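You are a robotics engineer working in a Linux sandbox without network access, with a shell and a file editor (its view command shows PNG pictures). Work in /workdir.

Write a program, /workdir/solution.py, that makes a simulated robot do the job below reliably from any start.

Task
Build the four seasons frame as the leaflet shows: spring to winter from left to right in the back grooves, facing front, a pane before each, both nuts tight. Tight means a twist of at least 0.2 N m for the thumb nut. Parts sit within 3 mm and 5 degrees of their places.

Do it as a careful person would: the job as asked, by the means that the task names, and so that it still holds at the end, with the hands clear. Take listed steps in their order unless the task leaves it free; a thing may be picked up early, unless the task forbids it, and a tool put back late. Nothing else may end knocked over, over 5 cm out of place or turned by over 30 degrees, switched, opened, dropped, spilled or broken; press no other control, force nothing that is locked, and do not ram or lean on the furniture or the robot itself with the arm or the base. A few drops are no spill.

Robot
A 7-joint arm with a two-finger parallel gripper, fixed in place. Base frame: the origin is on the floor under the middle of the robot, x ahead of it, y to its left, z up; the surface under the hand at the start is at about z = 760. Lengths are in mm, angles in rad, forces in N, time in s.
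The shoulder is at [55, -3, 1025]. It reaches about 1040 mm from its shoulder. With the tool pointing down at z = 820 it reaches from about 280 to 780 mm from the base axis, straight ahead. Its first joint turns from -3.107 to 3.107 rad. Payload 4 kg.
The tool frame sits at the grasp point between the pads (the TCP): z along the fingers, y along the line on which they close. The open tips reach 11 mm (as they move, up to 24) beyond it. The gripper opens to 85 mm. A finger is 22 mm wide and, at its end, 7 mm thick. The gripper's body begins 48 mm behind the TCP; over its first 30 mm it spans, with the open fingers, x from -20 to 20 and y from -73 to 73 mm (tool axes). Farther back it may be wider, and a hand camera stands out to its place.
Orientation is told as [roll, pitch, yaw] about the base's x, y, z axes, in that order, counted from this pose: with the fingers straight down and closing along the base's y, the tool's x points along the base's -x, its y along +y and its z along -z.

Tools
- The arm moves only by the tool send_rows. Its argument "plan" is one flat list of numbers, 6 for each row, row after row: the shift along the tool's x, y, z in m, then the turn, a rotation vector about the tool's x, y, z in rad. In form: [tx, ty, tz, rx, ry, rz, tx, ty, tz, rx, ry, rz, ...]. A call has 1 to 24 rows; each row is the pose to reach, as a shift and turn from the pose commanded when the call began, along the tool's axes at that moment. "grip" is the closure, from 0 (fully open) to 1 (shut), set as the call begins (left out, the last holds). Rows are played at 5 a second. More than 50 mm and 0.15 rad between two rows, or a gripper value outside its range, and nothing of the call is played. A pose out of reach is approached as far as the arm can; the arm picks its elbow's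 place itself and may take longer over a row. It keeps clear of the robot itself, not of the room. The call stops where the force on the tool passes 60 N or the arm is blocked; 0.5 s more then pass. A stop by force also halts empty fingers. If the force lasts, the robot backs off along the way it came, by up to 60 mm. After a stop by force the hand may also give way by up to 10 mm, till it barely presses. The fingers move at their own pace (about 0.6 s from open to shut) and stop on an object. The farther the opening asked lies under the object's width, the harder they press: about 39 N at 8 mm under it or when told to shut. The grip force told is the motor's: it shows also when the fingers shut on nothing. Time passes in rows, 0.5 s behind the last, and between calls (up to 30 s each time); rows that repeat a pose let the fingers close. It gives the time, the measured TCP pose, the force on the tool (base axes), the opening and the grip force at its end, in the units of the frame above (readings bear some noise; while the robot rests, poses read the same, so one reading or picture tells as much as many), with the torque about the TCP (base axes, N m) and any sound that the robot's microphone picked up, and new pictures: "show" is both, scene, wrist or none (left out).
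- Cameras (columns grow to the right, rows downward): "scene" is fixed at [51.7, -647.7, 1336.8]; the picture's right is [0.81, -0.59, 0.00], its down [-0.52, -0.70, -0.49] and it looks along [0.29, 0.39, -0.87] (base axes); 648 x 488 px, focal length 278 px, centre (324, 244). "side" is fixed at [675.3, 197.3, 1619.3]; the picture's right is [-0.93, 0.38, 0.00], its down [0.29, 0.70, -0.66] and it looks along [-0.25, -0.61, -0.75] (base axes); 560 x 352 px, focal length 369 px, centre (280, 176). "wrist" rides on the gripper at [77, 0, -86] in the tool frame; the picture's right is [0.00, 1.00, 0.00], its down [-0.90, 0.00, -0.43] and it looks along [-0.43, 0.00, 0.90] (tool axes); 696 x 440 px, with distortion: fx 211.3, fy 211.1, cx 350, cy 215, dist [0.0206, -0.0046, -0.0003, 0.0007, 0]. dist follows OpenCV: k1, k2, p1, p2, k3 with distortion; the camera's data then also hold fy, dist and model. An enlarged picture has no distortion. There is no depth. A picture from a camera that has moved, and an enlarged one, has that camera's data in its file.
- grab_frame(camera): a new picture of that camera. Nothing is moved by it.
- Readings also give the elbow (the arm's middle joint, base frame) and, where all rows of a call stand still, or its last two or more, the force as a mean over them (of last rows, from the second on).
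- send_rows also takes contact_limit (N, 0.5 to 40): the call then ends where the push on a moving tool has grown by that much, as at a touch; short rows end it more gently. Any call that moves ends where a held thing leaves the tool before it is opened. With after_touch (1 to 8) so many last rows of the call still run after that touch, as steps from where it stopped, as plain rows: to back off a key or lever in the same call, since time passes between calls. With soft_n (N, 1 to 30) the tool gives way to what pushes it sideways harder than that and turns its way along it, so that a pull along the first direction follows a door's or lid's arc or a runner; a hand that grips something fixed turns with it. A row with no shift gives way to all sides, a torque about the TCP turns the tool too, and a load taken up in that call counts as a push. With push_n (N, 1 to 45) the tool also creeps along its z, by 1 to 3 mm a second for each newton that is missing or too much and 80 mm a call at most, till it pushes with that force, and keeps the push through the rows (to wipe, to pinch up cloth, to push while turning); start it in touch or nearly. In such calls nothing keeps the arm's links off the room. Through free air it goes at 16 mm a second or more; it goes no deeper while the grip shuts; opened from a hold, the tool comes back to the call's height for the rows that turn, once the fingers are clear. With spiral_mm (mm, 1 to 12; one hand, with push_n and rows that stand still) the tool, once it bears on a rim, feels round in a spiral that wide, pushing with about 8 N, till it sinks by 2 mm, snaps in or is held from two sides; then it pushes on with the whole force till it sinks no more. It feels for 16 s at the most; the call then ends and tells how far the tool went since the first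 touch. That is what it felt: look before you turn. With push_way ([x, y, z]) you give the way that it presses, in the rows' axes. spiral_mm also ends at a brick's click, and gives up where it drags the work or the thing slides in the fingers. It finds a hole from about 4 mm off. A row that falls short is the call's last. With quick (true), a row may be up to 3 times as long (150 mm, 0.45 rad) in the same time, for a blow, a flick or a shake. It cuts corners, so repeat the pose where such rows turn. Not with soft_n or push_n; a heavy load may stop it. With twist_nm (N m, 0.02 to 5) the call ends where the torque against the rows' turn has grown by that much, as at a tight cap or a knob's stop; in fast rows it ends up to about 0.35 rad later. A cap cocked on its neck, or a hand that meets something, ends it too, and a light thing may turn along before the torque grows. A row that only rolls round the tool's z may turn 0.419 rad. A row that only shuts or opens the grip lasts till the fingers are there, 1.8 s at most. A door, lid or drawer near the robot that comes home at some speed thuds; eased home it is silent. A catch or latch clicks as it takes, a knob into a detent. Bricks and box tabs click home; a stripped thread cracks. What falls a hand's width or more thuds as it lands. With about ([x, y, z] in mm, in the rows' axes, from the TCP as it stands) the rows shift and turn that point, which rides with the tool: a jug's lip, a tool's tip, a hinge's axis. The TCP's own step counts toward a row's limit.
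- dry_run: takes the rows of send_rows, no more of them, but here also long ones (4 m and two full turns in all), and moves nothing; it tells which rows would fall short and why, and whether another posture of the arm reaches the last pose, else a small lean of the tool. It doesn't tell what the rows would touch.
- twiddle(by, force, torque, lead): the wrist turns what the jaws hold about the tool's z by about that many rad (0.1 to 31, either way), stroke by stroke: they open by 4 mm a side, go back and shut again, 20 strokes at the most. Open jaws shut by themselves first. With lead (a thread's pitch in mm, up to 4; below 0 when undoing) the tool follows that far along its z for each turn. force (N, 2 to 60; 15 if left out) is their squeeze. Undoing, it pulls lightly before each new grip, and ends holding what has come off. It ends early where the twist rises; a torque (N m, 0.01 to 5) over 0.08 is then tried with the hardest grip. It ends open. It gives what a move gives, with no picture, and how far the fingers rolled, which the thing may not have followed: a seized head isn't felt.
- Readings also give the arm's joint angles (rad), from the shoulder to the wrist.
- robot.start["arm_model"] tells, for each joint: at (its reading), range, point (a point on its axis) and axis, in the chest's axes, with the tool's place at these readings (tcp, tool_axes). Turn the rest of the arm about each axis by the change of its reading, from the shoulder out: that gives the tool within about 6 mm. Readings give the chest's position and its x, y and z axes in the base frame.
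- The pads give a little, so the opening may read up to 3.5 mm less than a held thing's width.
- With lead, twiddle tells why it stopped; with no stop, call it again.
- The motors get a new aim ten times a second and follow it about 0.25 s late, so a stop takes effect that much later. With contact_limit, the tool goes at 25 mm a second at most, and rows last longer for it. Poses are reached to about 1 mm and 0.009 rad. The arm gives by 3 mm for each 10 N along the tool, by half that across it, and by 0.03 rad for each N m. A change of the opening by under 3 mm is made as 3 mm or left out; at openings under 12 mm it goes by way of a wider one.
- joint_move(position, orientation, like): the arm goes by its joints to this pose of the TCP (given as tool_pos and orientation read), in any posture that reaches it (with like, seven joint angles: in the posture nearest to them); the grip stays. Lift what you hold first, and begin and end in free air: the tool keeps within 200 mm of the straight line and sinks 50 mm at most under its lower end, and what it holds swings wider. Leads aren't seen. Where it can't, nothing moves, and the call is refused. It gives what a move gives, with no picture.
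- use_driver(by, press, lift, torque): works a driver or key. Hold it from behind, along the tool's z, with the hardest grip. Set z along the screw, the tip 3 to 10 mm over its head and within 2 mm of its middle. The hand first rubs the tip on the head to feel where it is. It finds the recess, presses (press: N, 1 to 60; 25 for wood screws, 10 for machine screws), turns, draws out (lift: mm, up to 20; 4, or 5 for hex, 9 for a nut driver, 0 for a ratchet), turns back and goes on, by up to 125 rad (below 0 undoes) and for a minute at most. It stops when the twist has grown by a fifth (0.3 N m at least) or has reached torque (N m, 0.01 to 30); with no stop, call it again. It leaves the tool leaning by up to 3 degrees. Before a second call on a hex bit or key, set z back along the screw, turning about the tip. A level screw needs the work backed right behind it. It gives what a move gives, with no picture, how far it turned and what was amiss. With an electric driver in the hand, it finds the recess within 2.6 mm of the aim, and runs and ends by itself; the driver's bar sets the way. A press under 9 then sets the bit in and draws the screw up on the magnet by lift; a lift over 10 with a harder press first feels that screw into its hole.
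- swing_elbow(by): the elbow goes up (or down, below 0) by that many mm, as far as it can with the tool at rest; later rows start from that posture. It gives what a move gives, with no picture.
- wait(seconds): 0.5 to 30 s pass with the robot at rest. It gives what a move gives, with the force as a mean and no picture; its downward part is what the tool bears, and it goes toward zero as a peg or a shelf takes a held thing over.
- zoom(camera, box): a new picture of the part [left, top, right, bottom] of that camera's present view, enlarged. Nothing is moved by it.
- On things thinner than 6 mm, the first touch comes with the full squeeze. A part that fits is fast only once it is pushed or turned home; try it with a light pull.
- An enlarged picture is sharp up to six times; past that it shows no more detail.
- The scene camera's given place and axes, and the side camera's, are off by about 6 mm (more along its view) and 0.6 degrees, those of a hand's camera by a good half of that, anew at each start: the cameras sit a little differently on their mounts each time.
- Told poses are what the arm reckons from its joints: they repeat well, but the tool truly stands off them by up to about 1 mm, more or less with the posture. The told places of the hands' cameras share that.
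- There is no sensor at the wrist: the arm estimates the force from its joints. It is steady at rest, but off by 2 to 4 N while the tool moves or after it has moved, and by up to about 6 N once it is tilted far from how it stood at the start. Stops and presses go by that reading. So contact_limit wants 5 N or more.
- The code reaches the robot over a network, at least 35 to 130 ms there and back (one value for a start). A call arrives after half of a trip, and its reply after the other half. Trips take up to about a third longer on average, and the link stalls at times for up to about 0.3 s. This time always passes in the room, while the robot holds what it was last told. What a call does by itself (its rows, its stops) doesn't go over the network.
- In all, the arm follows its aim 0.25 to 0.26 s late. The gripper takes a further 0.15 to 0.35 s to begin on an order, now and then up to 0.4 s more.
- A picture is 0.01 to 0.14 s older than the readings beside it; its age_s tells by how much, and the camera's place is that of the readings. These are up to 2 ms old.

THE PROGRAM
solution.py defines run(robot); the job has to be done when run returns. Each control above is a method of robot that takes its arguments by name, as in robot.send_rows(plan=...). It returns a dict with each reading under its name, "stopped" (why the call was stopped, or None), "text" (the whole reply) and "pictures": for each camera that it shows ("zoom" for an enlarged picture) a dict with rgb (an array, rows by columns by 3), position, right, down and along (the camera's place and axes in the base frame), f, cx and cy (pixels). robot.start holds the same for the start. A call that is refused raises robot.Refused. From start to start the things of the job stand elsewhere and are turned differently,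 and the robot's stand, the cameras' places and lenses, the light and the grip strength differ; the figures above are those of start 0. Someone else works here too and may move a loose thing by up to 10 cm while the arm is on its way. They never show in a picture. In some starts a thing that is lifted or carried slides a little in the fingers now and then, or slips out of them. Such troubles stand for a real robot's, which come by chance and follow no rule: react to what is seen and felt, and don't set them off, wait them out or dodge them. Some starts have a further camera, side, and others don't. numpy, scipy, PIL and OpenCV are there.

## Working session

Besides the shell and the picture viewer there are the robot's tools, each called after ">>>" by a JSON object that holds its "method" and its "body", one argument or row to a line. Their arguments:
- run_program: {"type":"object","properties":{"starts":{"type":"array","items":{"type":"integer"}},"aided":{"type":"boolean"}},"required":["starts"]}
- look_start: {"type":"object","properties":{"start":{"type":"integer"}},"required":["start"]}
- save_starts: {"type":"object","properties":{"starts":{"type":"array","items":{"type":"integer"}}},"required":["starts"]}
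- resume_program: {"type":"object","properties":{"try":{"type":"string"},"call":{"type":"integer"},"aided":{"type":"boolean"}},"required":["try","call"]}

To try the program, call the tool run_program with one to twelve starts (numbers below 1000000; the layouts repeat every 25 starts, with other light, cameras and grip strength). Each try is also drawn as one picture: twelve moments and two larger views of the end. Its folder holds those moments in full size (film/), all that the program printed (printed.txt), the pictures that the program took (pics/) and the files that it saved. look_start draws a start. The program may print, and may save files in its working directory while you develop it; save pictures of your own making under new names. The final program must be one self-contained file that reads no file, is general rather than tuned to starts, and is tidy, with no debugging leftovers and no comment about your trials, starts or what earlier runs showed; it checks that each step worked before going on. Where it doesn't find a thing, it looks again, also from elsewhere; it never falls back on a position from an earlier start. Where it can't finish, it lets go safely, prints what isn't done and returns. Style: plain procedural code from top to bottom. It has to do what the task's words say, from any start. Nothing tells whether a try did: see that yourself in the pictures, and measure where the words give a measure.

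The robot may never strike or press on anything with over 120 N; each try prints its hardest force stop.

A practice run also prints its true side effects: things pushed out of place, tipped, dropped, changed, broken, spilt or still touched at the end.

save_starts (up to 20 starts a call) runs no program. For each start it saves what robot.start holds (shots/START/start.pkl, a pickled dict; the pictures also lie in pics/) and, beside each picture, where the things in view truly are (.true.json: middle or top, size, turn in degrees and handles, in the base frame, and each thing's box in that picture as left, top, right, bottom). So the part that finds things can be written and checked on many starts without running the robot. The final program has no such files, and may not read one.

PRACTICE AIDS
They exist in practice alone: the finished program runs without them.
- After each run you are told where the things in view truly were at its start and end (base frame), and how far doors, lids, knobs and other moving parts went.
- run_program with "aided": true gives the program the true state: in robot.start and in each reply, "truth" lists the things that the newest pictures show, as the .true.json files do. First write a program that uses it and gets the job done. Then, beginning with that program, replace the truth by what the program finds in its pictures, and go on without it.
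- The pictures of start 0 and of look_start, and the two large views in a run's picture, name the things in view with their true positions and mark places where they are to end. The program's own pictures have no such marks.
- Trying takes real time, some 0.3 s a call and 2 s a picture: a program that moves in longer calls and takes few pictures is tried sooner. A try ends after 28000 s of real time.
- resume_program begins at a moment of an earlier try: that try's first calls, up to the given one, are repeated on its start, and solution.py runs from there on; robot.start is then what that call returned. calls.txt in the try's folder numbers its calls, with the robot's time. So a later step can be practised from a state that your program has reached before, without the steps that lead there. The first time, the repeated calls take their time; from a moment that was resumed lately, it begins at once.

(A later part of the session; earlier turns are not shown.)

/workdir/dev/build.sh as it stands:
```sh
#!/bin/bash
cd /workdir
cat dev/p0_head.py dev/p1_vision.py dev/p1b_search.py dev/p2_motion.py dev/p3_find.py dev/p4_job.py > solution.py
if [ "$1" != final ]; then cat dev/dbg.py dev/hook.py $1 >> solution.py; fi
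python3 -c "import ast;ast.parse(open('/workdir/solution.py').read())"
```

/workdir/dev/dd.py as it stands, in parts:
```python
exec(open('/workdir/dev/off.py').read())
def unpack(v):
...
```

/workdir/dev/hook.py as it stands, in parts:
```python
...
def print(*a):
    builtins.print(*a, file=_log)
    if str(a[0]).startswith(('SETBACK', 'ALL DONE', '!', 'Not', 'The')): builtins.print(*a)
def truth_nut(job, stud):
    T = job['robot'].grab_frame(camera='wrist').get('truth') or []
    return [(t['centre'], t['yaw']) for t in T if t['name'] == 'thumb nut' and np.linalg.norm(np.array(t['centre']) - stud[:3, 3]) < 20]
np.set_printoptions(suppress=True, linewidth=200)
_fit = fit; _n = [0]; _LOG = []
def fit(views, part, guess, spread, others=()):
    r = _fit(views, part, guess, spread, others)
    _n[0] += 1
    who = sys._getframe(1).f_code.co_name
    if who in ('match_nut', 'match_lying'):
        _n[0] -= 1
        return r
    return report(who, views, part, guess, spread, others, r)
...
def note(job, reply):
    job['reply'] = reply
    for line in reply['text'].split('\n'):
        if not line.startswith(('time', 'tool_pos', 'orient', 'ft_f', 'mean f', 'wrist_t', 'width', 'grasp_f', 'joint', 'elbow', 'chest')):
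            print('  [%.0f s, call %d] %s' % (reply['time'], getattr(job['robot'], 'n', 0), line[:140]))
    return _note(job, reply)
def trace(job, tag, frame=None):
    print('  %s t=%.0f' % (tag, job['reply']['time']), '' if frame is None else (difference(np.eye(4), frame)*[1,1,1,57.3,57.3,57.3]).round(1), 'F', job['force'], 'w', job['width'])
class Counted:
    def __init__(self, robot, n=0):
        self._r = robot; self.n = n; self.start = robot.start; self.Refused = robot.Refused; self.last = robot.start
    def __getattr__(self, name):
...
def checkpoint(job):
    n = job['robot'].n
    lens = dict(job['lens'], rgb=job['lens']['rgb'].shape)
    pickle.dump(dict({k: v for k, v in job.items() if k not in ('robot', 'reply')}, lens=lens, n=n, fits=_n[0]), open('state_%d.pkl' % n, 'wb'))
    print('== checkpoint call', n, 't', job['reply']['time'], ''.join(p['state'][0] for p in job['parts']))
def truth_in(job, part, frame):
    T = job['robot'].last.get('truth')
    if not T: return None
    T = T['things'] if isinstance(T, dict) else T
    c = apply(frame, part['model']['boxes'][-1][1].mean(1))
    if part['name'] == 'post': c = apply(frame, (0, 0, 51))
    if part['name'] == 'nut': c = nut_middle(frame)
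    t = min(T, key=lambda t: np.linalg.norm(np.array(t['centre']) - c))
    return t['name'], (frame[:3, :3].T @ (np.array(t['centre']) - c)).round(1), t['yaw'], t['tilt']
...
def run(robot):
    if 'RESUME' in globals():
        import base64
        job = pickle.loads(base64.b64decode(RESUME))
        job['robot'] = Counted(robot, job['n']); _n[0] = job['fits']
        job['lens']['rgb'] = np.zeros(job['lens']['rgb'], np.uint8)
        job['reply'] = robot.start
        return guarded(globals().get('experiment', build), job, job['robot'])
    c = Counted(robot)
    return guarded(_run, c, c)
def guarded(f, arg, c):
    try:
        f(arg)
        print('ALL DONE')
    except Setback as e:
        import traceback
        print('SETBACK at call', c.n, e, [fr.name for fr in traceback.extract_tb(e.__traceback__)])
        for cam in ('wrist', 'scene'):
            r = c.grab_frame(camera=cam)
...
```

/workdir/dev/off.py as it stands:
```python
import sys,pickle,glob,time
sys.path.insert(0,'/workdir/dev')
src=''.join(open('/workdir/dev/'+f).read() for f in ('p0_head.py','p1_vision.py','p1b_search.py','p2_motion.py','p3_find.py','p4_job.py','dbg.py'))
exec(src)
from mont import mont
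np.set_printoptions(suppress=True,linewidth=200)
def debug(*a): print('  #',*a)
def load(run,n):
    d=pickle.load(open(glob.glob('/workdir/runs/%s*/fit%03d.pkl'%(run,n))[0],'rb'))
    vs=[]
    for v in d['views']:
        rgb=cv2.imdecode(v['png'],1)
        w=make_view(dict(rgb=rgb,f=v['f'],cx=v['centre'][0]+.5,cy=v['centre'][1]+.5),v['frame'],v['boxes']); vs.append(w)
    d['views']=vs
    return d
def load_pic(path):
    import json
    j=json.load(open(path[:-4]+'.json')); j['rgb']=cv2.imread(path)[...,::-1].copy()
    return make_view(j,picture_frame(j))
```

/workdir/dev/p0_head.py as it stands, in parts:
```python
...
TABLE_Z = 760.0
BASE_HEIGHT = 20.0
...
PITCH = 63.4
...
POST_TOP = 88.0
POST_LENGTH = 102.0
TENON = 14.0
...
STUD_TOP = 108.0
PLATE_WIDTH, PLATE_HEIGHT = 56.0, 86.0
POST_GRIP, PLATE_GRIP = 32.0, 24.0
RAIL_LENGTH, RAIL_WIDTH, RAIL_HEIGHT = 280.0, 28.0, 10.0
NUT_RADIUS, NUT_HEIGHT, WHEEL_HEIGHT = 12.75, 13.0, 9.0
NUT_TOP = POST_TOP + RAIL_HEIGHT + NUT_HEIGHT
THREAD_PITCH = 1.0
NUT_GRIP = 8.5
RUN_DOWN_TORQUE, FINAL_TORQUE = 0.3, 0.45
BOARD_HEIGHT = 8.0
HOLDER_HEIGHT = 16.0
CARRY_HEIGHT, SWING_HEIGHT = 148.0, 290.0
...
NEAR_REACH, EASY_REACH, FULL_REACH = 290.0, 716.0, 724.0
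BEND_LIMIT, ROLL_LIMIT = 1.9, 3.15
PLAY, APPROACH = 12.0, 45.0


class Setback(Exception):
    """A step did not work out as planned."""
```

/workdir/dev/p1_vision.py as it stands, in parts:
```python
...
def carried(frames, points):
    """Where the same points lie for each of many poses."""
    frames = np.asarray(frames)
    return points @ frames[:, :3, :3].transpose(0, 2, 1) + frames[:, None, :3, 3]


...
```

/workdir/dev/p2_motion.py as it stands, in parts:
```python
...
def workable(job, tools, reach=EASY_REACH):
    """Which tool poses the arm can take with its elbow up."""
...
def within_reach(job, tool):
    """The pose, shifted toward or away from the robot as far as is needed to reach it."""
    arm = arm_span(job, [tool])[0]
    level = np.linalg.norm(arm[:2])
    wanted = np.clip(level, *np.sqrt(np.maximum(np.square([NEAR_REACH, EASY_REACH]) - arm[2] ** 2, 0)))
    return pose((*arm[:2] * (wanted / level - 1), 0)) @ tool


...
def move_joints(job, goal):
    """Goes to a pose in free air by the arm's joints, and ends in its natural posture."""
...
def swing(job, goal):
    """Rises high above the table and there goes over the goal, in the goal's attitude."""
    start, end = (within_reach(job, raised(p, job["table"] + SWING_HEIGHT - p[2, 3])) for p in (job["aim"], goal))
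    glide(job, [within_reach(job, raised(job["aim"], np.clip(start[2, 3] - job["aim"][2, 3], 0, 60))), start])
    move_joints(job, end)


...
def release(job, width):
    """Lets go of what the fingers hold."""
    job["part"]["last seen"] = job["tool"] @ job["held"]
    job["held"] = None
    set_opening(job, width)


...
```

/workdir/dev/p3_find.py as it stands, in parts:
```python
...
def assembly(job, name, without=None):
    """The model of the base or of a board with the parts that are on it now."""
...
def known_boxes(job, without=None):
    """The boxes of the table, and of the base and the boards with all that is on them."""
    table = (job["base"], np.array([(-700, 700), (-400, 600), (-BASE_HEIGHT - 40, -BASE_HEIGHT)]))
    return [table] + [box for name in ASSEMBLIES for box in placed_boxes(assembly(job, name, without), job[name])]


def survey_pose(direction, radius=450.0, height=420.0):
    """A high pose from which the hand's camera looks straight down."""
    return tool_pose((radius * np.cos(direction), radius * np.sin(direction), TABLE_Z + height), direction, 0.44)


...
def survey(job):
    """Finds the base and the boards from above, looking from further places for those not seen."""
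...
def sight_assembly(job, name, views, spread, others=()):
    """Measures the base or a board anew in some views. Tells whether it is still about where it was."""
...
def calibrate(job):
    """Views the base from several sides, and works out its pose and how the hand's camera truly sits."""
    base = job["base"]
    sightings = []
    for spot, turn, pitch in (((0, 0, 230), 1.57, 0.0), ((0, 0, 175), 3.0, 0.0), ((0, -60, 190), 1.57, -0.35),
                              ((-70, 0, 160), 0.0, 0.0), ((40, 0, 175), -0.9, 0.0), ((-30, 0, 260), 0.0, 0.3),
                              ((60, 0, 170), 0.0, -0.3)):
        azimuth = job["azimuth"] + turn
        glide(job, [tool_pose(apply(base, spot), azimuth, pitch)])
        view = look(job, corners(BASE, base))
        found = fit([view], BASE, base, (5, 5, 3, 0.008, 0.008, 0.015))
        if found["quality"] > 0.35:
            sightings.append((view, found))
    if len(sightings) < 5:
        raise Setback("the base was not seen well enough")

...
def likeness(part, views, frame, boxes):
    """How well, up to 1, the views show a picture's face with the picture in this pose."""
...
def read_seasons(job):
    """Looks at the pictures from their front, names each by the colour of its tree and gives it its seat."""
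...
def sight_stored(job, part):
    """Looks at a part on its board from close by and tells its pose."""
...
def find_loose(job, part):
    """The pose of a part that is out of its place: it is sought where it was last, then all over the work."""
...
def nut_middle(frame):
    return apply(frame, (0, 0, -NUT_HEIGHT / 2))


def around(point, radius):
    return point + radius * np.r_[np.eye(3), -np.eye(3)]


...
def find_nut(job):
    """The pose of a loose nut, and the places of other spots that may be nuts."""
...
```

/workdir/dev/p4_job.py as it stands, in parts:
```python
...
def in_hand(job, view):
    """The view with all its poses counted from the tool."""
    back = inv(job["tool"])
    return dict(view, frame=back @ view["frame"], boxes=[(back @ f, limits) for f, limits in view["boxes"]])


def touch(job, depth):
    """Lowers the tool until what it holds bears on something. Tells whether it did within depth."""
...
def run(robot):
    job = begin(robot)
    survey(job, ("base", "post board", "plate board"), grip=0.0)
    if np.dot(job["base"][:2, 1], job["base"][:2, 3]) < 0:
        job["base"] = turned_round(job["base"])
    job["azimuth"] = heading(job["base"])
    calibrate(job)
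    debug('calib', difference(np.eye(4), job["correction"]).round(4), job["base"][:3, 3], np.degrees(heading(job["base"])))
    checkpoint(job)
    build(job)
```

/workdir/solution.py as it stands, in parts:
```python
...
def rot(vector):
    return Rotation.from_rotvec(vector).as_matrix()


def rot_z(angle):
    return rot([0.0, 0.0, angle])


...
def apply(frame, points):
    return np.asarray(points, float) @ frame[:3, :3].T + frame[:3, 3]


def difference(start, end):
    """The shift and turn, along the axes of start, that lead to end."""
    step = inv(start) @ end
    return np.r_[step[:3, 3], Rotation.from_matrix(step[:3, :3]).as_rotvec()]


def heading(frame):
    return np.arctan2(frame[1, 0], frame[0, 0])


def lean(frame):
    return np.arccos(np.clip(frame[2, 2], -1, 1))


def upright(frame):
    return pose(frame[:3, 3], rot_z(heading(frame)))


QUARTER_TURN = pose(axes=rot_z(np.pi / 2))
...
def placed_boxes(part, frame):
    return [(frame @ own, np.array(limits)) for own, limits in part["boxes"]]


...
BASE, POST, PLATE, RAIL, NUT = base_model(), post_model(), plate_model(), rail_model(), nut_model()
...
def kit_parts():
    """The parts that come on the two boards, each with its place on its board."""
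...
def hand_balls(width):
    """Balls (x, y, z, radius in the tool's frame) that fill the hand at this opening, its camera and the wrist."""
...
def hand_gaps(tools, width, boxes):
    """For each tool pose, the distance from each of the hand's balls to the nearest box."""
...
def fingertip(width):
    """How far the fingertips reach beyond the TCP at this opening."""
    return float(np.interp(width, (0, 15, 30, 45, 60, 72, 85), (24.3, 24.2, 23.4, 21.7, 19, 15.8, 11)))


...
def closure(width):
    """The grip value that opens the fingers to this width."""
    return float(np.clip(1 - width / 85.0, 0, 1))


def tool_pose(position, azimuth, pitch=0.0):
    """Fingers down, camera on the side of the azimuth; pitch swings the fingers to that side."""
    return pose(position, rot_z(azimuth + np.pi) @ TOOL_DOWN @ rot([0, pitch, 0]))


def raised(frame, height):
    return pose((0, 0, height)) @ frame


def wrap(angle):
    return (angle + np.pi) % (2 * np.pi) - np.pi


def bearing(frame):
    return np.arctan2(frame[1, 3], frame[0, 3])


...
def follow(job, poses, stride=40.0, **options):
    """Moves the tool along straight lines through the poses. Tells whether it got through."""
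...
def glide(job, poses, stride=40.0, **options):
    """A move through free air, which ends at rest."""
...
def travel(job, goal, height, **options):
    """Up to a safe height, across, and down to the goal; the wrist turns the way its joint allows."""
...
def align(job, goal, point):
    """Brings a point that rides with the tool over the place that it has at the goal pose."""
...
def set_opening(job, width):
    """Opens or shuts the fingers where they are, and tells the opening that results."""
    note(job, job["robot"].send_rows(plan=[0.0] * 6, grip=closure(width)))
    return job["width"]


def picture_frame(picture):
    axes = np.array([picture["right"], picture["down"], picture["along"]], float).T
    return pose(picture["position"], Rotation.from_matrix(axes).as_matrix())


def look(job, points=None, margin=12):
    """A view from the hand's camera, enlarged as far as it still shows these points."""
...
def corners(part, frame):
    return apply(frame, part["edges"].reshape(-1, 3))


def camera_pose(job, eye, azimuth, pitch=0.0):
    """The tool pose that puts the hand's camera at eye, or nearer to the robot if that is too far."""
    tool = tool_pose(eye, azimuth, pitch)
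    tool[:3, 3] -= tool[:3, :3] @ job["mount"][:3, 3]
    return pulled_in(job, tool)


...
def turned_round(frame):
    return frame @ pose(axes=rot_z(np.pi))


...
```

```bash
cd /workdir; git init -q 2>/dev/null; rm -rf .git; mv dev/p4_job.py dev/p4_old.txt; cat > dev/p4_take.py <<'E'


# ---------------------------------------------------------------- gripping, carrying and setting down

def grasp_costs(job, tools, width, boxes, reach=EASY_REACH):
    """How awkward it is to close or open the fingers on a width at each tool pose; infinite if it can't be done."""
    tools = np.asarray(tools)
    costs = np.full(len(tools), np.inf)
    able = np.flatnonzero(workable(job, tools, reach) & workable(job, raised(tools, 20), reach))
    able = able[hand_gaps(tools[able], width, boxes).min(1) > -1.6]
    tools = tools[able]
    gaps = np.min([hand_gaps(tools @ pose((0, 0, -back)), width + PLAY, boxes)
                   for back in np.linspace(3, APPROACH, 4)], axis=0)
    behind_work = carried(inv(job["base"]) @ tools, hand_balls(width)[:, :3])[..., 1].max(1) - 170
    cost = (0.2 * np.sum(np.maximum(4 - gaps, 0) ** 2, axis=1) + 0.3 * np.maximum(behind_work, 0)
            + 8 * np.arccos(np.clip(-tools[:, 2, 2], -1, 1)) ** 2)
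    costs[able] = np.where(gaps.min(1) > 0.5, cost, np.inf)
    return costs


def grasps_from_above(point, azimuth):
    """Tool poses with the shut fingertips at a point, the most upright first."""
    return [tool_pose(point, azimuth, pitch) @ pose((0, 0, -fingertip(0)))
            for pitch in np.radians(sorted(range(-32, 33, 2), key=abs))]


def usual_grasp(job, part, frame):
    """The tool pose on a standing part from which it can go straight into the frame, or None."""
    if lean(frame) > 0.15:
        return None
    point, width = USUAL_GRIPS[part["name"]]
    azimuth = heading(frame) + np.pi * (abs(wrap(heading(frame) - bearing(frame))) > 2.5)
    for lift, reach in product((0, 4.5), (EASY_REACH, FULL_REACH)):
        tools = [raised(t, lift + 6 * abs(t[2, 0])) for t in grasps_from_above(apply(frame, point), azimuth)]
        for tool, cost in zip(tools, grasp_costs(job, tools, width, known_boxes(job), reach)):
            if np.isfinite(cost):
                return tool
    return None


def take(job, part, frame, grasp, width):
    """Comes down from above, grips a part that lies at frame, and lifts it clear of all else."""
    back = grasp @ pose((0, 0, -APPROACH))
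    glide(job, [within_reach(job, raised(back, 25)), within_reach(job, back)], grip=closure(width + PLAY))
    follow(job, [grasp, grasp], 10, contact_limit=15)
    if np.linalg.norm(difference(grasp, job["tool"])[:3]) > 3.5 or abs(set_opening(job, 0) - width) > 2.2:
        raise Setback("the fingers did not get round a %s" % part["name"])
    held = inv(job["tool"]) @ frame
    trace(job, 'gripped', held)
    across = held[:3, np.argmax(np.abs(held[1, :3]))]
    pads = pose((0, 0, fingertip(width) - 10))
    held = pads @ pose(axes=rot(np.cross(across * np.sign(across[1]), (0, 1, 0)))) @ inv(pads) @ held
    held[1, 3] -= apply(held, part["model"]["bulk"].mean(1))[1]
    job.update({"held": held, "hold width": job["width"]})
    follow(job, [raised(job["aim"], 20)], 8)
    lift_clear(job, part)


def lift_clear(job, part):
    lowest = corners(part["model"], job["tool"] @ job["held"])[:, 2].min()
    glide(job, [within_reach(job, raised(job["aim"], max(0, job["table"] + CARRY_HEIGHT - lowest)))])


def view_held(job, part):
    return in_hand(job, look(job, corners(part["model"], job["tool"] @ job["held"]), 15))


def sight_under_hand(job, part, name, points):
    """Measures the base or a board anew around some of its points, past the part in the fingers."""
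    view = look(job, apply(job[name], points), 5)
    if not sight_assembly(job, name, [view], (1, 1, 0.3, 0.001, 0.001, 0.002),
                          placed_boxes(part["model"], job["tool"] @ job["held"])):
        raise Setback("the %s is not where it was" % name)
    return job[name]


def height_over(job, held, frame):
    return (inv(frame) @ job["tool"] @ held)[2, 3]


def enter_corner_first(job, held, mouth, corner, play, tilt, press):
    """Dips a leading corner into an opening, slides it against the opening's side and sets the part upright.

    Tells whether the part has entered.
    """
    corner, tilt = np.array(corner, float), np.array(tilt)
    side = np.sign(corner)

    def tool_for(outward, depth, share):
        axes = rot(share * tilt)
        spot = corner + side * outward - (0, 0, depth)
        return mouth @ pose(spot - axes @ corner, axes) @ inv(held)

    glide(job, [tool_for(play - 1.8, -9, 1)], 20)
    align(job, tool_for(play - 1.8, -3, 1), apply(held, corner))
    trace(job, 'aligned', inv(mouth) @ job["tool"] @ held @ pose(corner))
    follow(job, [tool_for(play - 1.8, press, 1)], 2)
    trace(job, 'dipped', inv(mouth) @ job["tool"] @ held @ pose(corner))
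    follow(job, [tool_for(play + 2.2, press, 1)], 1)
    trace(job, 'slid', inv(mouth) @ job["tool"] @ held @ pose(corner))
    follow(job, [tool_for(play + 1.5, press + 0.5, 0.5), tool_for(play + 0.5, press + 1.5, 0.2),
                 tool_for(0, press + 3, 0)], 4)
    trace(job, 'upright', inv(mouth) @ job["tool"] @ held @ pose(corner))
    return height_over(job, held, mouth) < -press - 0.5


def free_table(job):
    """The middle of the free strip of table in front of the base."""
    return job["base"] @ pose((0, -88, -BASE_HEIGHT))


def resting_places(job, part):
    """Poses in which a part can be set down, as (a cost for the work that then remains, pose, holder or None)."""
    shape, name = part["model"], part["name"]
    if name == "rail":
        return [(0, job["post board"] @ part["place"] @ twin, None) for twin in shape["twins"]]
    rests = []
    for roll in (np.pi / 2, 0) if name == "post" else (np.pi / 2,):
        axes = rot((0, np.pi / 2, 0)) @ rot_z(roll)
        lying = pose((0, 0, np.abs(axes[2]) @ np.ptp(shape["bulk"], axis=1) / 2), axes) @ pose(-shape["bulk"].mean(1))
        rests += [(60, free_table(job) @ lying @ twin, None) for twin in shape["twins"]]
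    if name == "post":
        return rests + [(0, free_table(job) @ pose((x, 10, 0), rot_z(k * np.pi / 6)), None)
                        for x in (-90, 0, 90) for k in range(12)]
    taken = [p["place"] for p in job["parts"] if p["state"] == "stored" and p["board"] == "plate board"]
    for place in (pose((x, y, 0)) for x in (48, -48) for y in (-100, -34)):
        if not any(np.allclose(place, other) for other in taken):
            holder = job["plate board"] @ place
            rests += [(120 * (name == "picture" and twin[2, 2] < 0), holder @ twin, holder) for twin in shape["twins"]]
    return rests


def best_rests(job, part, grips, width):
    """For each grip (a tool pose in the part's frame), the cost of the best resting place, and that place."""
    rests = resting_places(job, part)
    tools = np.concatenate([rest @ grips for _, rest, _ in rests])
    costs = grasp_costs(job, tools, width, known_boxes(job)).reshape(len(rests), -1) + [[r[0]] for r in rests]
    return costs.min(0), [rests[i][1:] for i in costs.argmin(0)]


def plan_regrasp(job, part, frame):
    """The best way to take a part as it lies and to set it down more handily: grasp, width and resting place."""
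    shape = part["model"]
    best_cost, best = np.inf, None
    for axis, width, points, least in shape["grips"]:
        grips, costs = [], []
        for side, angle, point, depth in product((1, -1), np.radians(range(0, 360, 15)), points, (0, 4, 10)):
            across = side * np.eye(3)[axis]
            along = rot(angle * across) @ np.eye(3)[axis - 1]
            grips.append(pose(point + (least + depth - fingertip(width)) * along,
                              np.c_[np.cross(across, along), across, along]))
            costs.append(-0.5 * depth)
        grips = np.array(grips)
        costs = np.where(hand_gaps(grips, width, shape["boxes"]).min(1) > -0.6, costs, np.inf)
        costs += grasp_costs(job, frame @ grips, width, known_boxes(job))
        for tool in part["tried"]:
            costs += 50 * np.exp(-np.linalg.norm(carried(frame @ grips, HAND_MARKS) - apply(tool, HAND_MARKS),
                                                 axis=2).max(1) / 15)
        able = np.argsort(costs)[:min(np.isfinite(costs).sum(), 250)]
        if len(able):
            more, rests = best_rests(job, part, grips[able], width)
            index = np.argmin(costs[able] + more)
            debug('plan', width, len(able), round(costs[able[index]], 1), round(more[index], 1))
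            if costs[able[index]] + more[index] < best_cost:
                best_cost, best = costs[able[index]] + more[index], (frame @ grips[able[index]], width, rests[index])
    if best is None:
        raise Setback("a %s lies where the hand can't take it" % part["name"])
    return best


def slot_into_holder(job, part, rest, holder):
    place = inv(job["plate board"]) @ holder
    held = job["held"] @ inv(rest) @ holder
    board = sight_under_hand(job, part, "plate board", around(place[:3, 3], 75))
    mouth = raised(board @ place, HOLDER_HEIGHT)
    away = 1 if held[2, 1] >= 0 else -1
    for side in (1, -1, 1):
        if enter_corner_first(job, held, mouth, (side * PLATE_WIDTH / 2, away * 1.5, 0), 0.6,
                              (-0.3 * away, 0.1 * side, 0), 2.5):
            follow(job, [raised(job["aim"], 3 - HOLDER_HEIGHT)], 2, contact_limit=8)
            trace(job, 'home', inv(mouth) @ job["tool"] @ held)
            if height_over(job, held, mouth) < -9:
                return
        glide(job, [raised(job["aim"], 14 - height_over(job, held, mouth))], 5)
    raise Setback("a %s did not go into a holder" % part["name"])


def set_down(job, part, rest, holder):
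    """Carries the held part to a resting place, lets go of it there and draws the hand back."""
    swing(job, rest @ inv(job["held"]))
    views = []
    for height in (65, 36):
        glide(job, [within_reach(job, raised(rest, height) @ inv(job["held"]))])
        views.append(view_held(job, part))
    across = np.abs(job["held"][1, :3])
    job["held"] = fit(views, part["model"], job["held"], np.r_[2.5 - 2.1 * across, 0.012 + 0.03 * across])["frame"]
    debug('truth', truth_in(job, part, job['tool'] @ job["held"]))
    if holder is not None:
        slot_into_holder(job, part, rest, holder)
    else:
        glide(job, [raised(rest, 8) @ inv(job["held"])], 15)
        if touch(job, 12):
            follow(job, [raised(job["aim"], 2)] * 2)
        trace(job, 'down', inv(rest) @ job["tool"] @ job["held"])
    release(job, job["width"] + PLAY)
    part["set down"] = True
    draw_back(job)


def draw_back(job):
    """Draws the open hand back along its fingers, and brings it high up in its usual attitude."""
    job["aim"] = job["tool"]
    follow(job, [job["aim"] @ pose((0, 0, -APPROACH))], 15)
    swing(job, tool_pose(job["tool"][:3, 3], bearing(job["tool"])))


def regrasp(job, part, frame):
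    """Takes a part that has fallen or is hard to reach, and sets it down so that it is easier to take."""
    grasp, width, rest = plan_regrasp(job, part, frame)
    debug('regrasp', width, 'tool z', (inv(job['base']) @ grasp)[:3, 2].round(2), 'rest', (inv(job['base']) @ rest[0])[:3, 2:].T.round(1).tolist(), (inv(job['base']) @ rest[0] @ inv(frame) @ grasp)[:3, 2].round(2))
    part["tried"].append(grasp)
    swing(job, grasp)
    take(job, part, frame, grasp, width)
    part["tried"].clear()
    set_down(job, part, *rest)


def lay_nut_flat(job, spots):
    """Sets the held nut down on a part of the post board that is free of these spots."""
    held = job["held"]
    places = [apply(job["post board"], (-5, y, NUT_HEIGHT + 1.5)) for y in (-50, -10, 30)]
    place = max(places, key=lambda p: min([np.linalg.norm((p - s)[:2]) for s in spots] + [70]))
    slant = np.arctan2(held[0, 2], -held[2, 2])
    tool = tool_pose((0, 0, 0), np.arctan2(place[1], place[0]), np.clip(slant, -0.3, 0.7))
    tool[:3, 3] = place - apply(tool @ held, (0, 0, 0))
    travel(job, raised(tool, 15), tool[2, 3] + CARRY_HEIGHT)
    follow(job, [tool, tool], 3, contact_limit=8)
    release(job, 40)
    glide(job, [raised(job["tool"], 60)])


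def put_away(job, part, plainly):
    """Sets down the held part: in a handy place if there is one, else as it hangs onto the free table."""
    lift_clear(job, part)
    if part["name"] == "nut":
        lay_nut_flat(job, [])
        return
    costs, rests = best_rests(job, part, inv(job["held"])[None], job["hold width"])
    if plainly or np.isinf(costs[0]):
        frame = job["tool"] @ job["held"]
        points = np.r_[corners(part["model"], frame), apply(job["tool"], hand_balls(job["width"])[:6, :3])]
        shift = free_table(job)[:3, 3] - (*points[:, :2].mean(0), points[:, 2].min())
        rests = [(pose(shift) @ frame, None)]
    set_down(job, part, *rests[0])


def let_go(job):
    """After a setback: sets down what the fingers still hold and brings the hand clear."""
    for attempt in range(4):
        try:
            job["aim"] = job["tool"]
            if job["held"] is not None:
                put_away(job, job["part"], attempt > 0)
            else:
                set_opening(job, job["width"] + PLAY)
                draw_back(job)
            return
        except (Setback, job["robot"].Refused) as trouble:
            print("Setback while letting go:", trouble)
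E
cat > dev/p5_job.py <<'E'


# ---------------------------------------------------------------- fitting the parts into the frame

def measure_held(job, part, rest):
    """Finds how a part sits in the fingers: its length by a touch on rest, its lean from two pictures."""
    hover = raised(rest, 22) @ inv(job["held"])
    travel(job, hover, job["table"] + CARRY_HEIGHT + hover[2, 3] - rest[2, 3] - 22)
    views = [view_held(job, part)]
    glide(job, [raised(hover, -8)], 10)
    if not touch(job, 26):
        raise Setback("a %s is not in the fingers as it was" % part["name"])
    frame = job["tool"] @ job["held"]
    debug('touch', round(rest[2, 3] - frame[2, 3], 2))
    job["held"] = inv(job["tool"]) @ raised(frame, rest[2, 3] - frame[2, 3])
    glide(job, [raised(rest, 14) @ inv(job["held"])], 10)
    views.append(view_held(job, part))
    job["held"] = fit(views, part["model"], job["held"], (2.5, 0.4, 0.15, 0.006, 0.04, 0.006))["frame"]
    debug('truth', truth_in(job, part, job['tool'] @ job["held"]))
    return job["held"]


def sight_base(job, part, x):
    return sight_under_hand(job, part, "base", [(x + dx, y, z) for dx in (-70, 70) for y in (-34, 34) for z in (0, 60)])


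def insert_post(job, part):
    x = part["seat"][0, 3]
    sy = 1 if x >= 0 else -1
    for sx in (1, -1, 1, -1):
        held = measure_held(job, part, job["base"] @ pose((x, 21, 0)) @ QUARTER_TURN)
        mouth = sight_base(job, part, x) @ pose((x, 0, 0)) @ QUARTER_TURN
        if enter_corner_first(job, held, mouth, (8 * sx, 3 * sy, 0), 0.35, (-0.21 * sy, 0.09 * sx, 0), 2.6):
            follow(job, [raised(job["aim"], -TENON)], 2, contact_limit=12)
            trace(job, 'home', inv(mouth) @ job["tool"] @ held)
            if height_over(job, held, mouth) < 1.5 - TENON:
                release(job, 28)
                glide(job, [raised(job["tool"], 70)])
                return
        glide(job, [raised(job["aim"], 14 - height_over(job, held, mouth))], 5)
    raise Setback("a post did not go into its mortise")


def insert_plate(job, part):
    """Slides a picture or a pane down its grooves, as far as the fingers have room, and lets go."""
    x, y = part["seat"][:2, 3]
    inward = -np.sign(x)
    for side in (-inward, inward, -inward, inward):
        held = measure_held(job, part, job["base"] @ pose((x + inward * PITCH / 2, 0, POST_TOP)))
        base = sight_base(job, part, x)
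        mouth = base @ pose((x, y, POST_TOP))
        if enter_corner_first(job, held, mouth, (side * PLATE_WIDTH / 2, 0, 0), 0.7, (0, side * 0.14, 0), 4.0):
            tools = [raised(job["tool"], -depth) for depth in np.arange(height_over(job, held, base) + 3)]
            gaps = hand_gaps(tools, 14, placed_boxes(assembly(job, "base"), base)).min(1)
            sink = np.sum(np.minimum.accumulate(gaps) > 2.5)
            start = job["tool"][2, 3]
            follow(job, [raised(job["aim"], -sink)], 5, contact_limit=10)
            trace(job, 'home', inv(base @ part["seat"]) @ job["tool"] @ held)
            if start - job["tool"][2, 3] > sink - 5:
                release(job, 16)
                glide(job, [raised(job["tool"], 50), camera_pose(job, apply(base, (x + 30, -90, 250)), heading(base))])
                return
        glide(job, [raised(job["aim"], 14 - height_over(job, held, mouth))], 10)
    raise Setback("a %s did not go into its grooves" % part["name"])


def lay_rail(job, part):
    for _ in range(4):
        hover = raised(job["base"], STUD_TOP + 16) @ inv(job["held"])
        travel(job, hover, hover[2, 3] + 17)
        view = look(job, apply(job["tool"] @ job["held"], [(x, y, 10) for x in (50, 142) for y in (-20, 20)]))
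        held = job["held"] = fit([in_hand(job, view)], RAIL, job["held"], (3, 0.4, 2, 0.006, 0.02, 0.008))["frame"]
        debug('truth', truth_in(job, part, job['tool'] @ held))
        base = sight_base(job, part, 75)
        align(job, raised(base, STUD_TOP + 3) @ inv(held), held[:3, 3])
        trace(job, 'aligned', inv(base) @ job["tool"] @ held)
        follow(job, [raised(job["aim"], POST_TOP - STUD_TOP - 6)], 1.5, contact_limit=8)
        trace(job, 'home', inv(base) @ job["tool"] @ held)
        if height_over(job, held, base) < POST_TOP + 5:
            release(job, 46)
            glide(job, [raised(job["tool"], 50), camera_pose(job, apply(base, (30, -90, 330)), heading(base))])
            return
    raise Setback("the rail did not go onto the studs")


def at_seat(job, part, frame):
    """Whether a part with this pose is in its seat."""
    twins = part["model"]["twins"][:{"picture": 1, "post": 2}.get(part["name"], 4)]
    misses = [difference(job["base"] @ part["seat"], frame @ twin) for twin in twins]
    return any(np.abs(miss[:3]).max() < 2.4 and np.abs(miss[3:]).max() < 0.06 for miss in misses)


def looks_seated(job, part):
    """Looks at a part's seat from where the hand is, and tells whether the part is in it."""
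    frame = job["base"] @ part["seat"]
    view = look(job, corners(part["model"], frame))
    boxes = known_boxes(job, part)
    found = fit([view], part["model"], frame, (1, 1, 0.6 if part["name"] == "rail" else 3, 0.01, 0.01, 0.01), boxes)
    debug('seated', difference(frame, found["frame"]).round(3), truth_in(job, part, frame), likeness(part, [view], frame, boxes) if part["name"] == "picture" else '')
    if part["name"] == "picture" and likeness(part, [view], frame, boxes) < 0.5:
        return False
    return found["quality"] > 0.35 and at_seat(job, part, found["frame"])


def fit_part(job, part):
    """One attempt at a post, picture, pane or the rail, wherever it is. Tells whether it is now in its seat."""
    if part["seat"] is None:
        read_seasons(job)
    frame = sight_stored(job, part) if part["state"] == "stored" else find_loose(job, part)
    if at_seat(job, part, frame):
        return True
    if part["name"] != "picture" and abs(wrap(heading(frame) - bearing(frame))) > 2.5:
        frame = frame @ part["model"]["twins"][1]
    grasp = usual_grasp(job, part, frame)
    if grasp is None or len(part["tried"]) > 1:
        regrasp(job, part, frame)
        return False
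    part["tried"].append(grasp)
    travel(job, within_reach(job, raised(grasp, APPROACH + 25)), job["table"] + 165)
    take(job, part, frame, grasp, USUAL_GRIPS[part["name"]][1])
    part["tried"].clear()
    if part["name"] == "post":
        insert_post(job, part)
    elif part["name"] == "rail":
        lay_rail(job, part)
    else:
        insert_plate(job, part)
    return looks_seated(job, part)


# ---------------------------------------------------------------- the thumb nuts

def nut_grasp(job, nut, spots):
    """The tool pose from above on a nut's wheel that leaves the hand the most room."""
    boxes = known_boxes(job) + [box for spot in spots for box in placed_boxes(NUT, pose(spot + (0, 0, 8)))]
    point = apply(nut, (0, 0, -WHEEL_HEIGHT / 2)) + (0, 0, WHEEL_HEIGHT / 2 - NUT_GRIP)
    if lean(nut) > 0.3:
        point[2] = max(point[2], job["table"] + BOARD_HEIGHT + 0.5)
        turns = [np.clip(wrap(np.arctan2(nut[1, 2], nut[0, 2]) - bearing(nut)), -2.85, 2.85)]
    else:
        turns = np.radians(sorted(range(-160, 161, 10), key=abs))
    tools = np.concatenate([grasps_from_above(point, bearing(nut) + turn) for turn in turns])
    room = np.minimum(hand_gaps(raised(tools, 1), 2 * NUT_RADIUS + PLAY, boxes).min(1), 5)
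    score = np.round(room - 10 * np.abs(tools[:, 2, 0])) - 100 * ~workable(job, raised(tools, 10))
    return tools[np.argmax(score)]


def take_nut(job):
    """Grips a loose nut squarely by its wheel."""
    opening = 2 * NUT_RADIUS + PLAY
    for _ in range(5):
        nut, spots = find_nut(job)
        grasp = nut_grasp(job, nut, spots)
        back = within_reach(job, grasp @ pose((0, 0, -30)))
        travel(job, back, max(job["table"] + 170, back[2, 3]), grip=closure(opening))
        view = look(job, around(nut_middle(nut), 25))
        if fit([view], NUT, nut, (1, 1, 0.5, 0.01, 0.01, 0))["quality"] < 0.3:
            continue
        if (not follow(job, [grasp @ pose((0, 0, -12)), grasp, grasp], 10, contact_limit=10)
                or abs(set_opening(job, 0) - 2 * NUT_RADIUS) > 2.5):
            raise Setback("the fingers did not get round a thumb nut")
        held = inv(job["tool"]) @ nut
        trace(job, 'gripped', held)
        job.update({"held": held, "hold width": 2 * NUT_RADIUS - 2})
        glide(job, [raised(job["aim"], 15)], 10)
        if -held[2, 2] > np.cos(0.05):
            job["held"] = pose((held[0, 3], 0, held[2, 3]), np.diag([1.0, -1, -1]))
            return
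        lay_nut_flat(job, spots)
    raise Setback("a thumb nut could not be gripped")


def stud_top(job, part):
    return job["base"] @ pose((part["seat"][0, 3], 0, STUD_TOP))


def set_nut_on_stud(job, part):
    for _ in range(5):
        hover = raised(stud_top(job, part), NUT_HEIGHT + 32) @ inv(job["held"])
        travel(job, hover, hover[2, 3] + 10)
        view = look(job, around(apply(job["tool"] @ job["held"], (0, 0, 0)), 20))
        held = job["held"] = fit([in_hand(job, view)], NUT, job["held"], (2, 0.5, 1.2, 0.01, 0.05, 0))["frame"]
        sight_base(job, part, part["seat"][0, 3] - 20)
        stud = stud_top(job, part)
        align(job, raised(stud, NUT_HEIGHT + 4) @ inv(held), held[:3, 3])
        trace(job, 'aligned', inv(stud) @ job['tool'] @ held)
        touch(job, 14)
        trace(job, 'touched', inv(stud) @ job['tool'] @ held)
        if height_over(job, held, stud) > NUT_HEIGHT - 2:
            follow(job, [job["aim"]] * 2, push_n=8, spiral_mm=2.5)
            job["aim"] = job["tool"]
            trace(job, 'felt', inv(stud) @ job['tool'] @ held)
        if height_over(job, held, stud) < NUT_HEIGHT - 2:
            job["held"] = None
            return
    raise Setback("a thumb nut did not go onto its stud")


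def twiddle(job, angle, torque, **options):
    """Turns the nut between the fingers down its thread. Tells whether the twist rose before the angle was done."""
    reply = note(job, job["robot"].twiddle(by=angle, lead=THREAD_PITCH, torque=torque, **options))
    job["aim"] = job["tool"]
    return "twist" in str(reply["stopped"])


def over_stud(job, part, height):
    """The tool pose that grips a nut whose top is this high above its stud's top."""
    stud = stud_top(job, part)
    return tool_pose(apply(stud, (0, 0, height + fingertip(2 * NUT_RADIUS) - NUT_GRIP)), heading(stud))


def nut_height(job, part):
    """Looks at a stud from above. Tells how far its nut's top lies over its own, or None if it has no nut."""
    stud = stud_top(job, part)
    travel(job, over_stud(job, part, NUT_HEIGHT + 22), job["table"] + 175, grip=closure(44))
    found = fit([look(job, around(stud[:3, 3], 28))], NUT, raised(stud, 7), (0.5, 0.5, 4, 0.005, 0.005, 0))
    debug('nut height', found["frame"][2, 3] - stud[2, 3])
    return found["frame"][2, 3] - stud[2, 3] if found["quality"] > 0.35 else None


def screw_down(job, part, stopped):
    """Turns the nut on a stud down until it bears on the rail, then tightens it. Tells whether that worked."""
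    for _ in range(8):
        height = nut_height(job, part)
        if height is None:
            return False
        glide(job, [over_stud(job, part, height + 8)], 15, grip=closure(36))
        align(job, over_stud(job, part, height), (0, 0, fingertip(2 * NUT_RADIUS)))
        if stopped and height < NUT_TOP - STUD_TOP + 2.2:
            debug('before', truth_nut(job, stud_top(job, part)))
            twiddle(job, 1.0, FINAL_TORQUE, force=60)
            debug('after', truth_nut(job, stud_top(job, part)))
            glide(job, [raised(job["aim"], 50)], grip=closure(44))
            return True
        stopped = twiddle(job, 31.0, RUN_DOWN_TORQUE)
    return False


def fit_nut(job, part):
    """One attempt at a thumb nut. Tells whether it is now tight."""
    if part["state"] == "stored" or nut_height(job, part) is None:
        take_nut(job)
        part["state"] = "loose"
        set_nut_on_stud(job, part)
        twiddle(job, 6.0, RUN_DOWN_TORQUE)
    return screw_down(job, part, False)


# ---------------------------------------------------------------- the whole job

def find_work(job):
    """Finds the base and the boards, and calibrates the hand's camera on the base."""
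    for _ in range(3):
        try:
            survey(job)
            if job["base"][:2, 1] @ job["base"][:2, 3] < 0:
                job["base"] = turned_round(job["base"])
            calibrate(job)
            debug('calib', difference(np.eye(4), job["correction"]).round(4), job["base"][:3, 3], np.degrees(heading(job["base"])))
            return
        except Setback as trouble:
            print("Setback:", trouble)
    raise Setback("the kit was not found")


def install(job, part):
    """Works at one part until it is in its place, starting afresh from what is seen after each setback."""
    job["part"] = part
    for _ in range(9):
        try:
            if fit_nut(job, part) if part["name"] == "nut" else fit_part(job, part):
                part["state"] = "built"
                checkpoint(job)
                return
        except (Setback, job["robot"].Refused) as trouble:
            print("Setback:", trouble)
            let_go(job)
            survey(job)
        checkpoint(job)
    raise Setback("a %s could not be fitted" % part["name"])


def final_check(job):
    """Tries the first nut once more, since the second has drawn the rail down, and looks over all the parts."""
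    nut = job["parts"][-2]
    nut["state"] = "loose"
    install(job, nut)
    for part in job["parts"][:-2]:
        eye = apply(job["base"], (part["seat"][0, 3] + 10, -125, 250))
        travel(job, camera_pose(job, eye, heading(job["base"])), job["table"] + 180, grip=closure(85))
        if not looks_seated(job, part):
            print("In doubt: a %s does not look quite in its place." % part["name"])


def build(job):
    for part in job["parts"]:
        if part["state"] != "built":
            install(job, part)
    final_check(job)


def run(robot):
    start = robot.start
    job = {"robot": robot, "parts": kit_parts(), "held": None, "table": TABLE_Z, "correction": np.eye(4),
           "lens": start["pictures"]["wrist"],
           "shoulder": np.add(start["arm_model"]["point"][1], start["chest position"])}
    note(job, start)
    job["mount"] = inv(job["tool"]) @ picture_frame(job["lens"])
    try:
        move_joints(job, survey_pose(-0.75))
        find_work(job)
        checkpoint(job)
        build(job)
        print("The frame is built and both nuts are tight.")
    except (Setback, robot.Refused) as trouble:
        print("Stopped:", trouble)
        let_go(job)
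        print("Not done:", ", ".join(p["name"] for p in job["parts"] if p["state"] != "built"))
E
python3 - <<'E'
def edit(p, pairs):
    s=open(p).read()
    for a,b in pairs:
        assert a in s,(p,a); s=s.replace(a,b)
    open(p,'w').write(s)
edit('/workdir/dev/p0_head.py',[('''BOARD_HEIGHT = 8.0
''','''# Where the fingertips usually grip each part, and its width there.
USUAL_GRIPS = {"post": ((0, 0, POST_LENGTH - 32), 14), "picture": ((0, 0, PLATE_HEIGHT - 24), 3),
               "pane": ((0, 0, PLATE_HEIGHT - 24), 3), "rail": ((38, 0, -3), RAIL_WIDTH)}
BOARD_HEIGHT = 8.0
'''),('POST_GRIP, PLATE_GRIP = 32.0, 24.0\n',''),('PLAY, APPROACH = 12.0, 45.0\n','PLAY, APPROACH = 12.0, 45.0\nHAND_MARKS = np.array([(0.0, 0, 20), (0, 0, -30)])\n')])
edit('/workdir/dev/p3_find.py',[('job["azimuth"]','heading(job["base"])')])
edit('/workdir/dev/build.sh',[('dev/p4_job.py','dev/p4_take.py dev/p5_job.py')])
edit('/workdir/dev/off.py',[("'p4_job.py'","'p4_take.py','p5_job.py'")])
edit('/workdir/dev/hook.py',[
("(('SETBACK', 'ALL DONE', '!', 'Not', 'The'))","(('SETBACK', 'Setback', 'Stopped', 'In doubt', '!', 'Not', 'The'))"),
("    if str(a[0]).startswith((","    if str(a[0]).startswith('Setback'): a = a + ('[call %d]' % _C[0].n,)\n    if str(a[0]).startswith(("),
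("'F', job['force'],","'F', job['reply']['ft_force'],"),
("        self._r = robot;","        _C[:] = [self]; self._r = robot;"),
("_fit = fit; _n","_C = []; _fit = fit; _n"),
("    c = apply(frame, part['model']['boxes'][-1][1].mean(1))","    c = apply(frame, part['model']['boxes'][-1][1].mean(1)); T = [t for t in T if 'board' not in t['name']] or T"),
("        job['reply'] = robot.start\n","        job['reply'] = robot.start\n"),
("def guarded(f, arg, c):\n    try:\n        f(arg)\n        print('ALL DONE')","def guarded(f, arg, c):\n    try:\n        f(arg)\n        print('ALL DONE')"),
("if who in ('match_nut', 'match_lying'):","if who in ('match_nut', '<genexpr>'):"),
])
E
cat > dev/noscrew.py <<'E'


def twiddle(job, angle, torque, **options):
    set_opening(job, 40)
def screw_down(job, part, stopped):
    glide(job, [raised(job["aim"], 50)], grip=closure(44))
    return True
E
cat > dev/resume.py <<'E'
import sys,glob,base64,subprocess,os
run=glob.glob('/workdir/runs/%s*'%sys.argv[1])[0]
subprocess.run(['bash','/workdir/dev/build.sh']+sys.argv[3:],check=True)
d=open(run+'/state_%s.pkl'%sys.argv[2],'rb').read()
open('/workdir/solution.py','a').write('\nRESUME = %r\n'%base64.b64encode(d))
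print(os.path.basename(run),sys.argv[2])
E
bash dev/build.sh; python3 -m pyflakes solution.py 2>&1 | head; python3 - <<'E'
import json,glob
print(json.load(open(glob.glob('/workdir/shots/0/pics/*scene.true.json')[0])) if glob.glob('/workdir/shots/0/pics/*scene.true.json') else glob.glob('/workdir/shots/0/*/*'))
E
```

```text
python3.13: No module named pyflakes
{'time_s': 0.0, 'things': [{'name': 'frame post', 'centre': [259.0, -594.0, 821.0], 'size': [14.0, 24.0, 102.0], 'yaw': -126.0, 'tilt': 0, 'foot_top_z': [770.0, 872.0], 'box': [387, 289, 412, 311]}, {'name': 'frame post', 'centre': [315.0, -634.0, 821.0], 'size': [14.0, 24.0, 102.0], 'yaw': -126.0, 'tilt': 0, 'foot_top_z': [770.0, 872.0], 'box': [420, 289, 452, 310]}, {'name': 'frame post', 'centre': [370.0, -674.0, 821.0], 'size': [14.0, 24.0, 102.0], 'yaw': -126.0, 'tilt': 0, 'foot_top_z': [770.0, 872.0], 'box': [454, 288, 491, 310]}, {'name': 'spring picture', 'centre': [655.0, -279.0, 811.0], 'size': [56.0, 3.0, 86.0], 'yaw': -137.0, 'tilt': 0, 'foot_top_z': [768.0, 854.0], 'box': [417, 110, 427, 139]}, {'name': 'clear pane', 'centre': [636.0, -117.0, 811.0], 'size': [56.0, 3.0, 86.0], 'yaw': -137.0, 'tilt': 0, 'foot_top_z': [768.0, 854.0], 'box': [374, 83, 381, 115]}, {'name': 'summer picture', 'centre': [565.0, -182.0, 811.0], 'size': [56.0, 3.0, 86.0], 'yaw': -137.0, 'tilt': 0, 'foot_top_z': [768.0, 854.0], 'box': [370, 104, 378, 139]}, {'name': 'clear pane', 'centre': [680.0, -165.0, 811.0], 'size': [56.0, 3.0, 86.0], 'yaw': -137.0, 'tilt': 0, 'foot_top_z': [768.0, 854.0], 'box': [396, 86, 404, 120]}, {'name': 'autumn picture', 'centre': [699.0, -327.0, 811.0], 'size': [56.0, 3.0, 86.0], 'yaw': -137.0, 'tilt': 0, 'foot_top_z': [768.0, 854.0], 'box': [441, 113, 453, 149]}, {'name': 'clear pane', 'centre':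 [725.0, -214.0, 811.0], 'size': [56.0, 3.0, 86.0], 'yaw': -137.0, 'tilt': 0, 'foot_top_z': [768.0, 854.0], 'box': [418, 89, 427, 123]}, {'name': 'winter picture', 'centre': [610.0, -230.0, 811.0], 'size': [56.0, 3.0, 86.0], 'yaw': -137.0, 'tilt': 0, 'foot_top_z': [768.0, 854.0], 'box': [394, 107, 402, 142]}, {'name': 'clear pane', 'centre': [770.0, -262.0, 811.0], 'size': [56.0, 3.0, 86.0], 'yaw': -137.0, 'tilt': 0, 'foot_top_z': [768.0, 854.0], 'box': [440, 92, 451, 126]}, {'name': 'top rail', 'centre': [219.0, -701.0, 781.0], 'size': [280.0, 28.0, 10.0], 'yaw': -36.0, 'tilt': 0, 'foot_top_z': [776.0, 786.0], 'box': [340, 358, 497, 376]}, {'name': 'thumb nut', 'centre': [234.0, -513.0, 771.0], 'size': [26.0, 24.0, 13.0], 'yaw': -8.0, 'tilt': 49, 'foot_top_z': [753.0, 789.0], 'box': [351, 281, 363, 290]}, {'name': 'thumb nut', 'centre': [203.0, -580.0, 774.0], 'size': [26.0, 24.0, 13.0], 'yaw': 97.0, 'tilt': 0, 'foot_top_z': [768.0, 781.0], 'box': [360, 312, 374, 326]}, {'name': 'frame post board', 'centre': [252.0, -656.0, 772.0], 'size': [200.0, 300.0, 24.0], 'yaw': -126.0, 'tilt': 0, 'foot_top_z': [760.0, 784.0], 'box': [332, 288, 502, 396]}, {'name': 'frame base', 'centre': [470.0, -435.0, 824.0], 'size': [290.0, 68.0, 128.0], 'yaw': -135.0, 'tilt': 0, 'foot_top_z': [760.0, 888.0], 'box': [394, 134, 430, 264]}]}
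```

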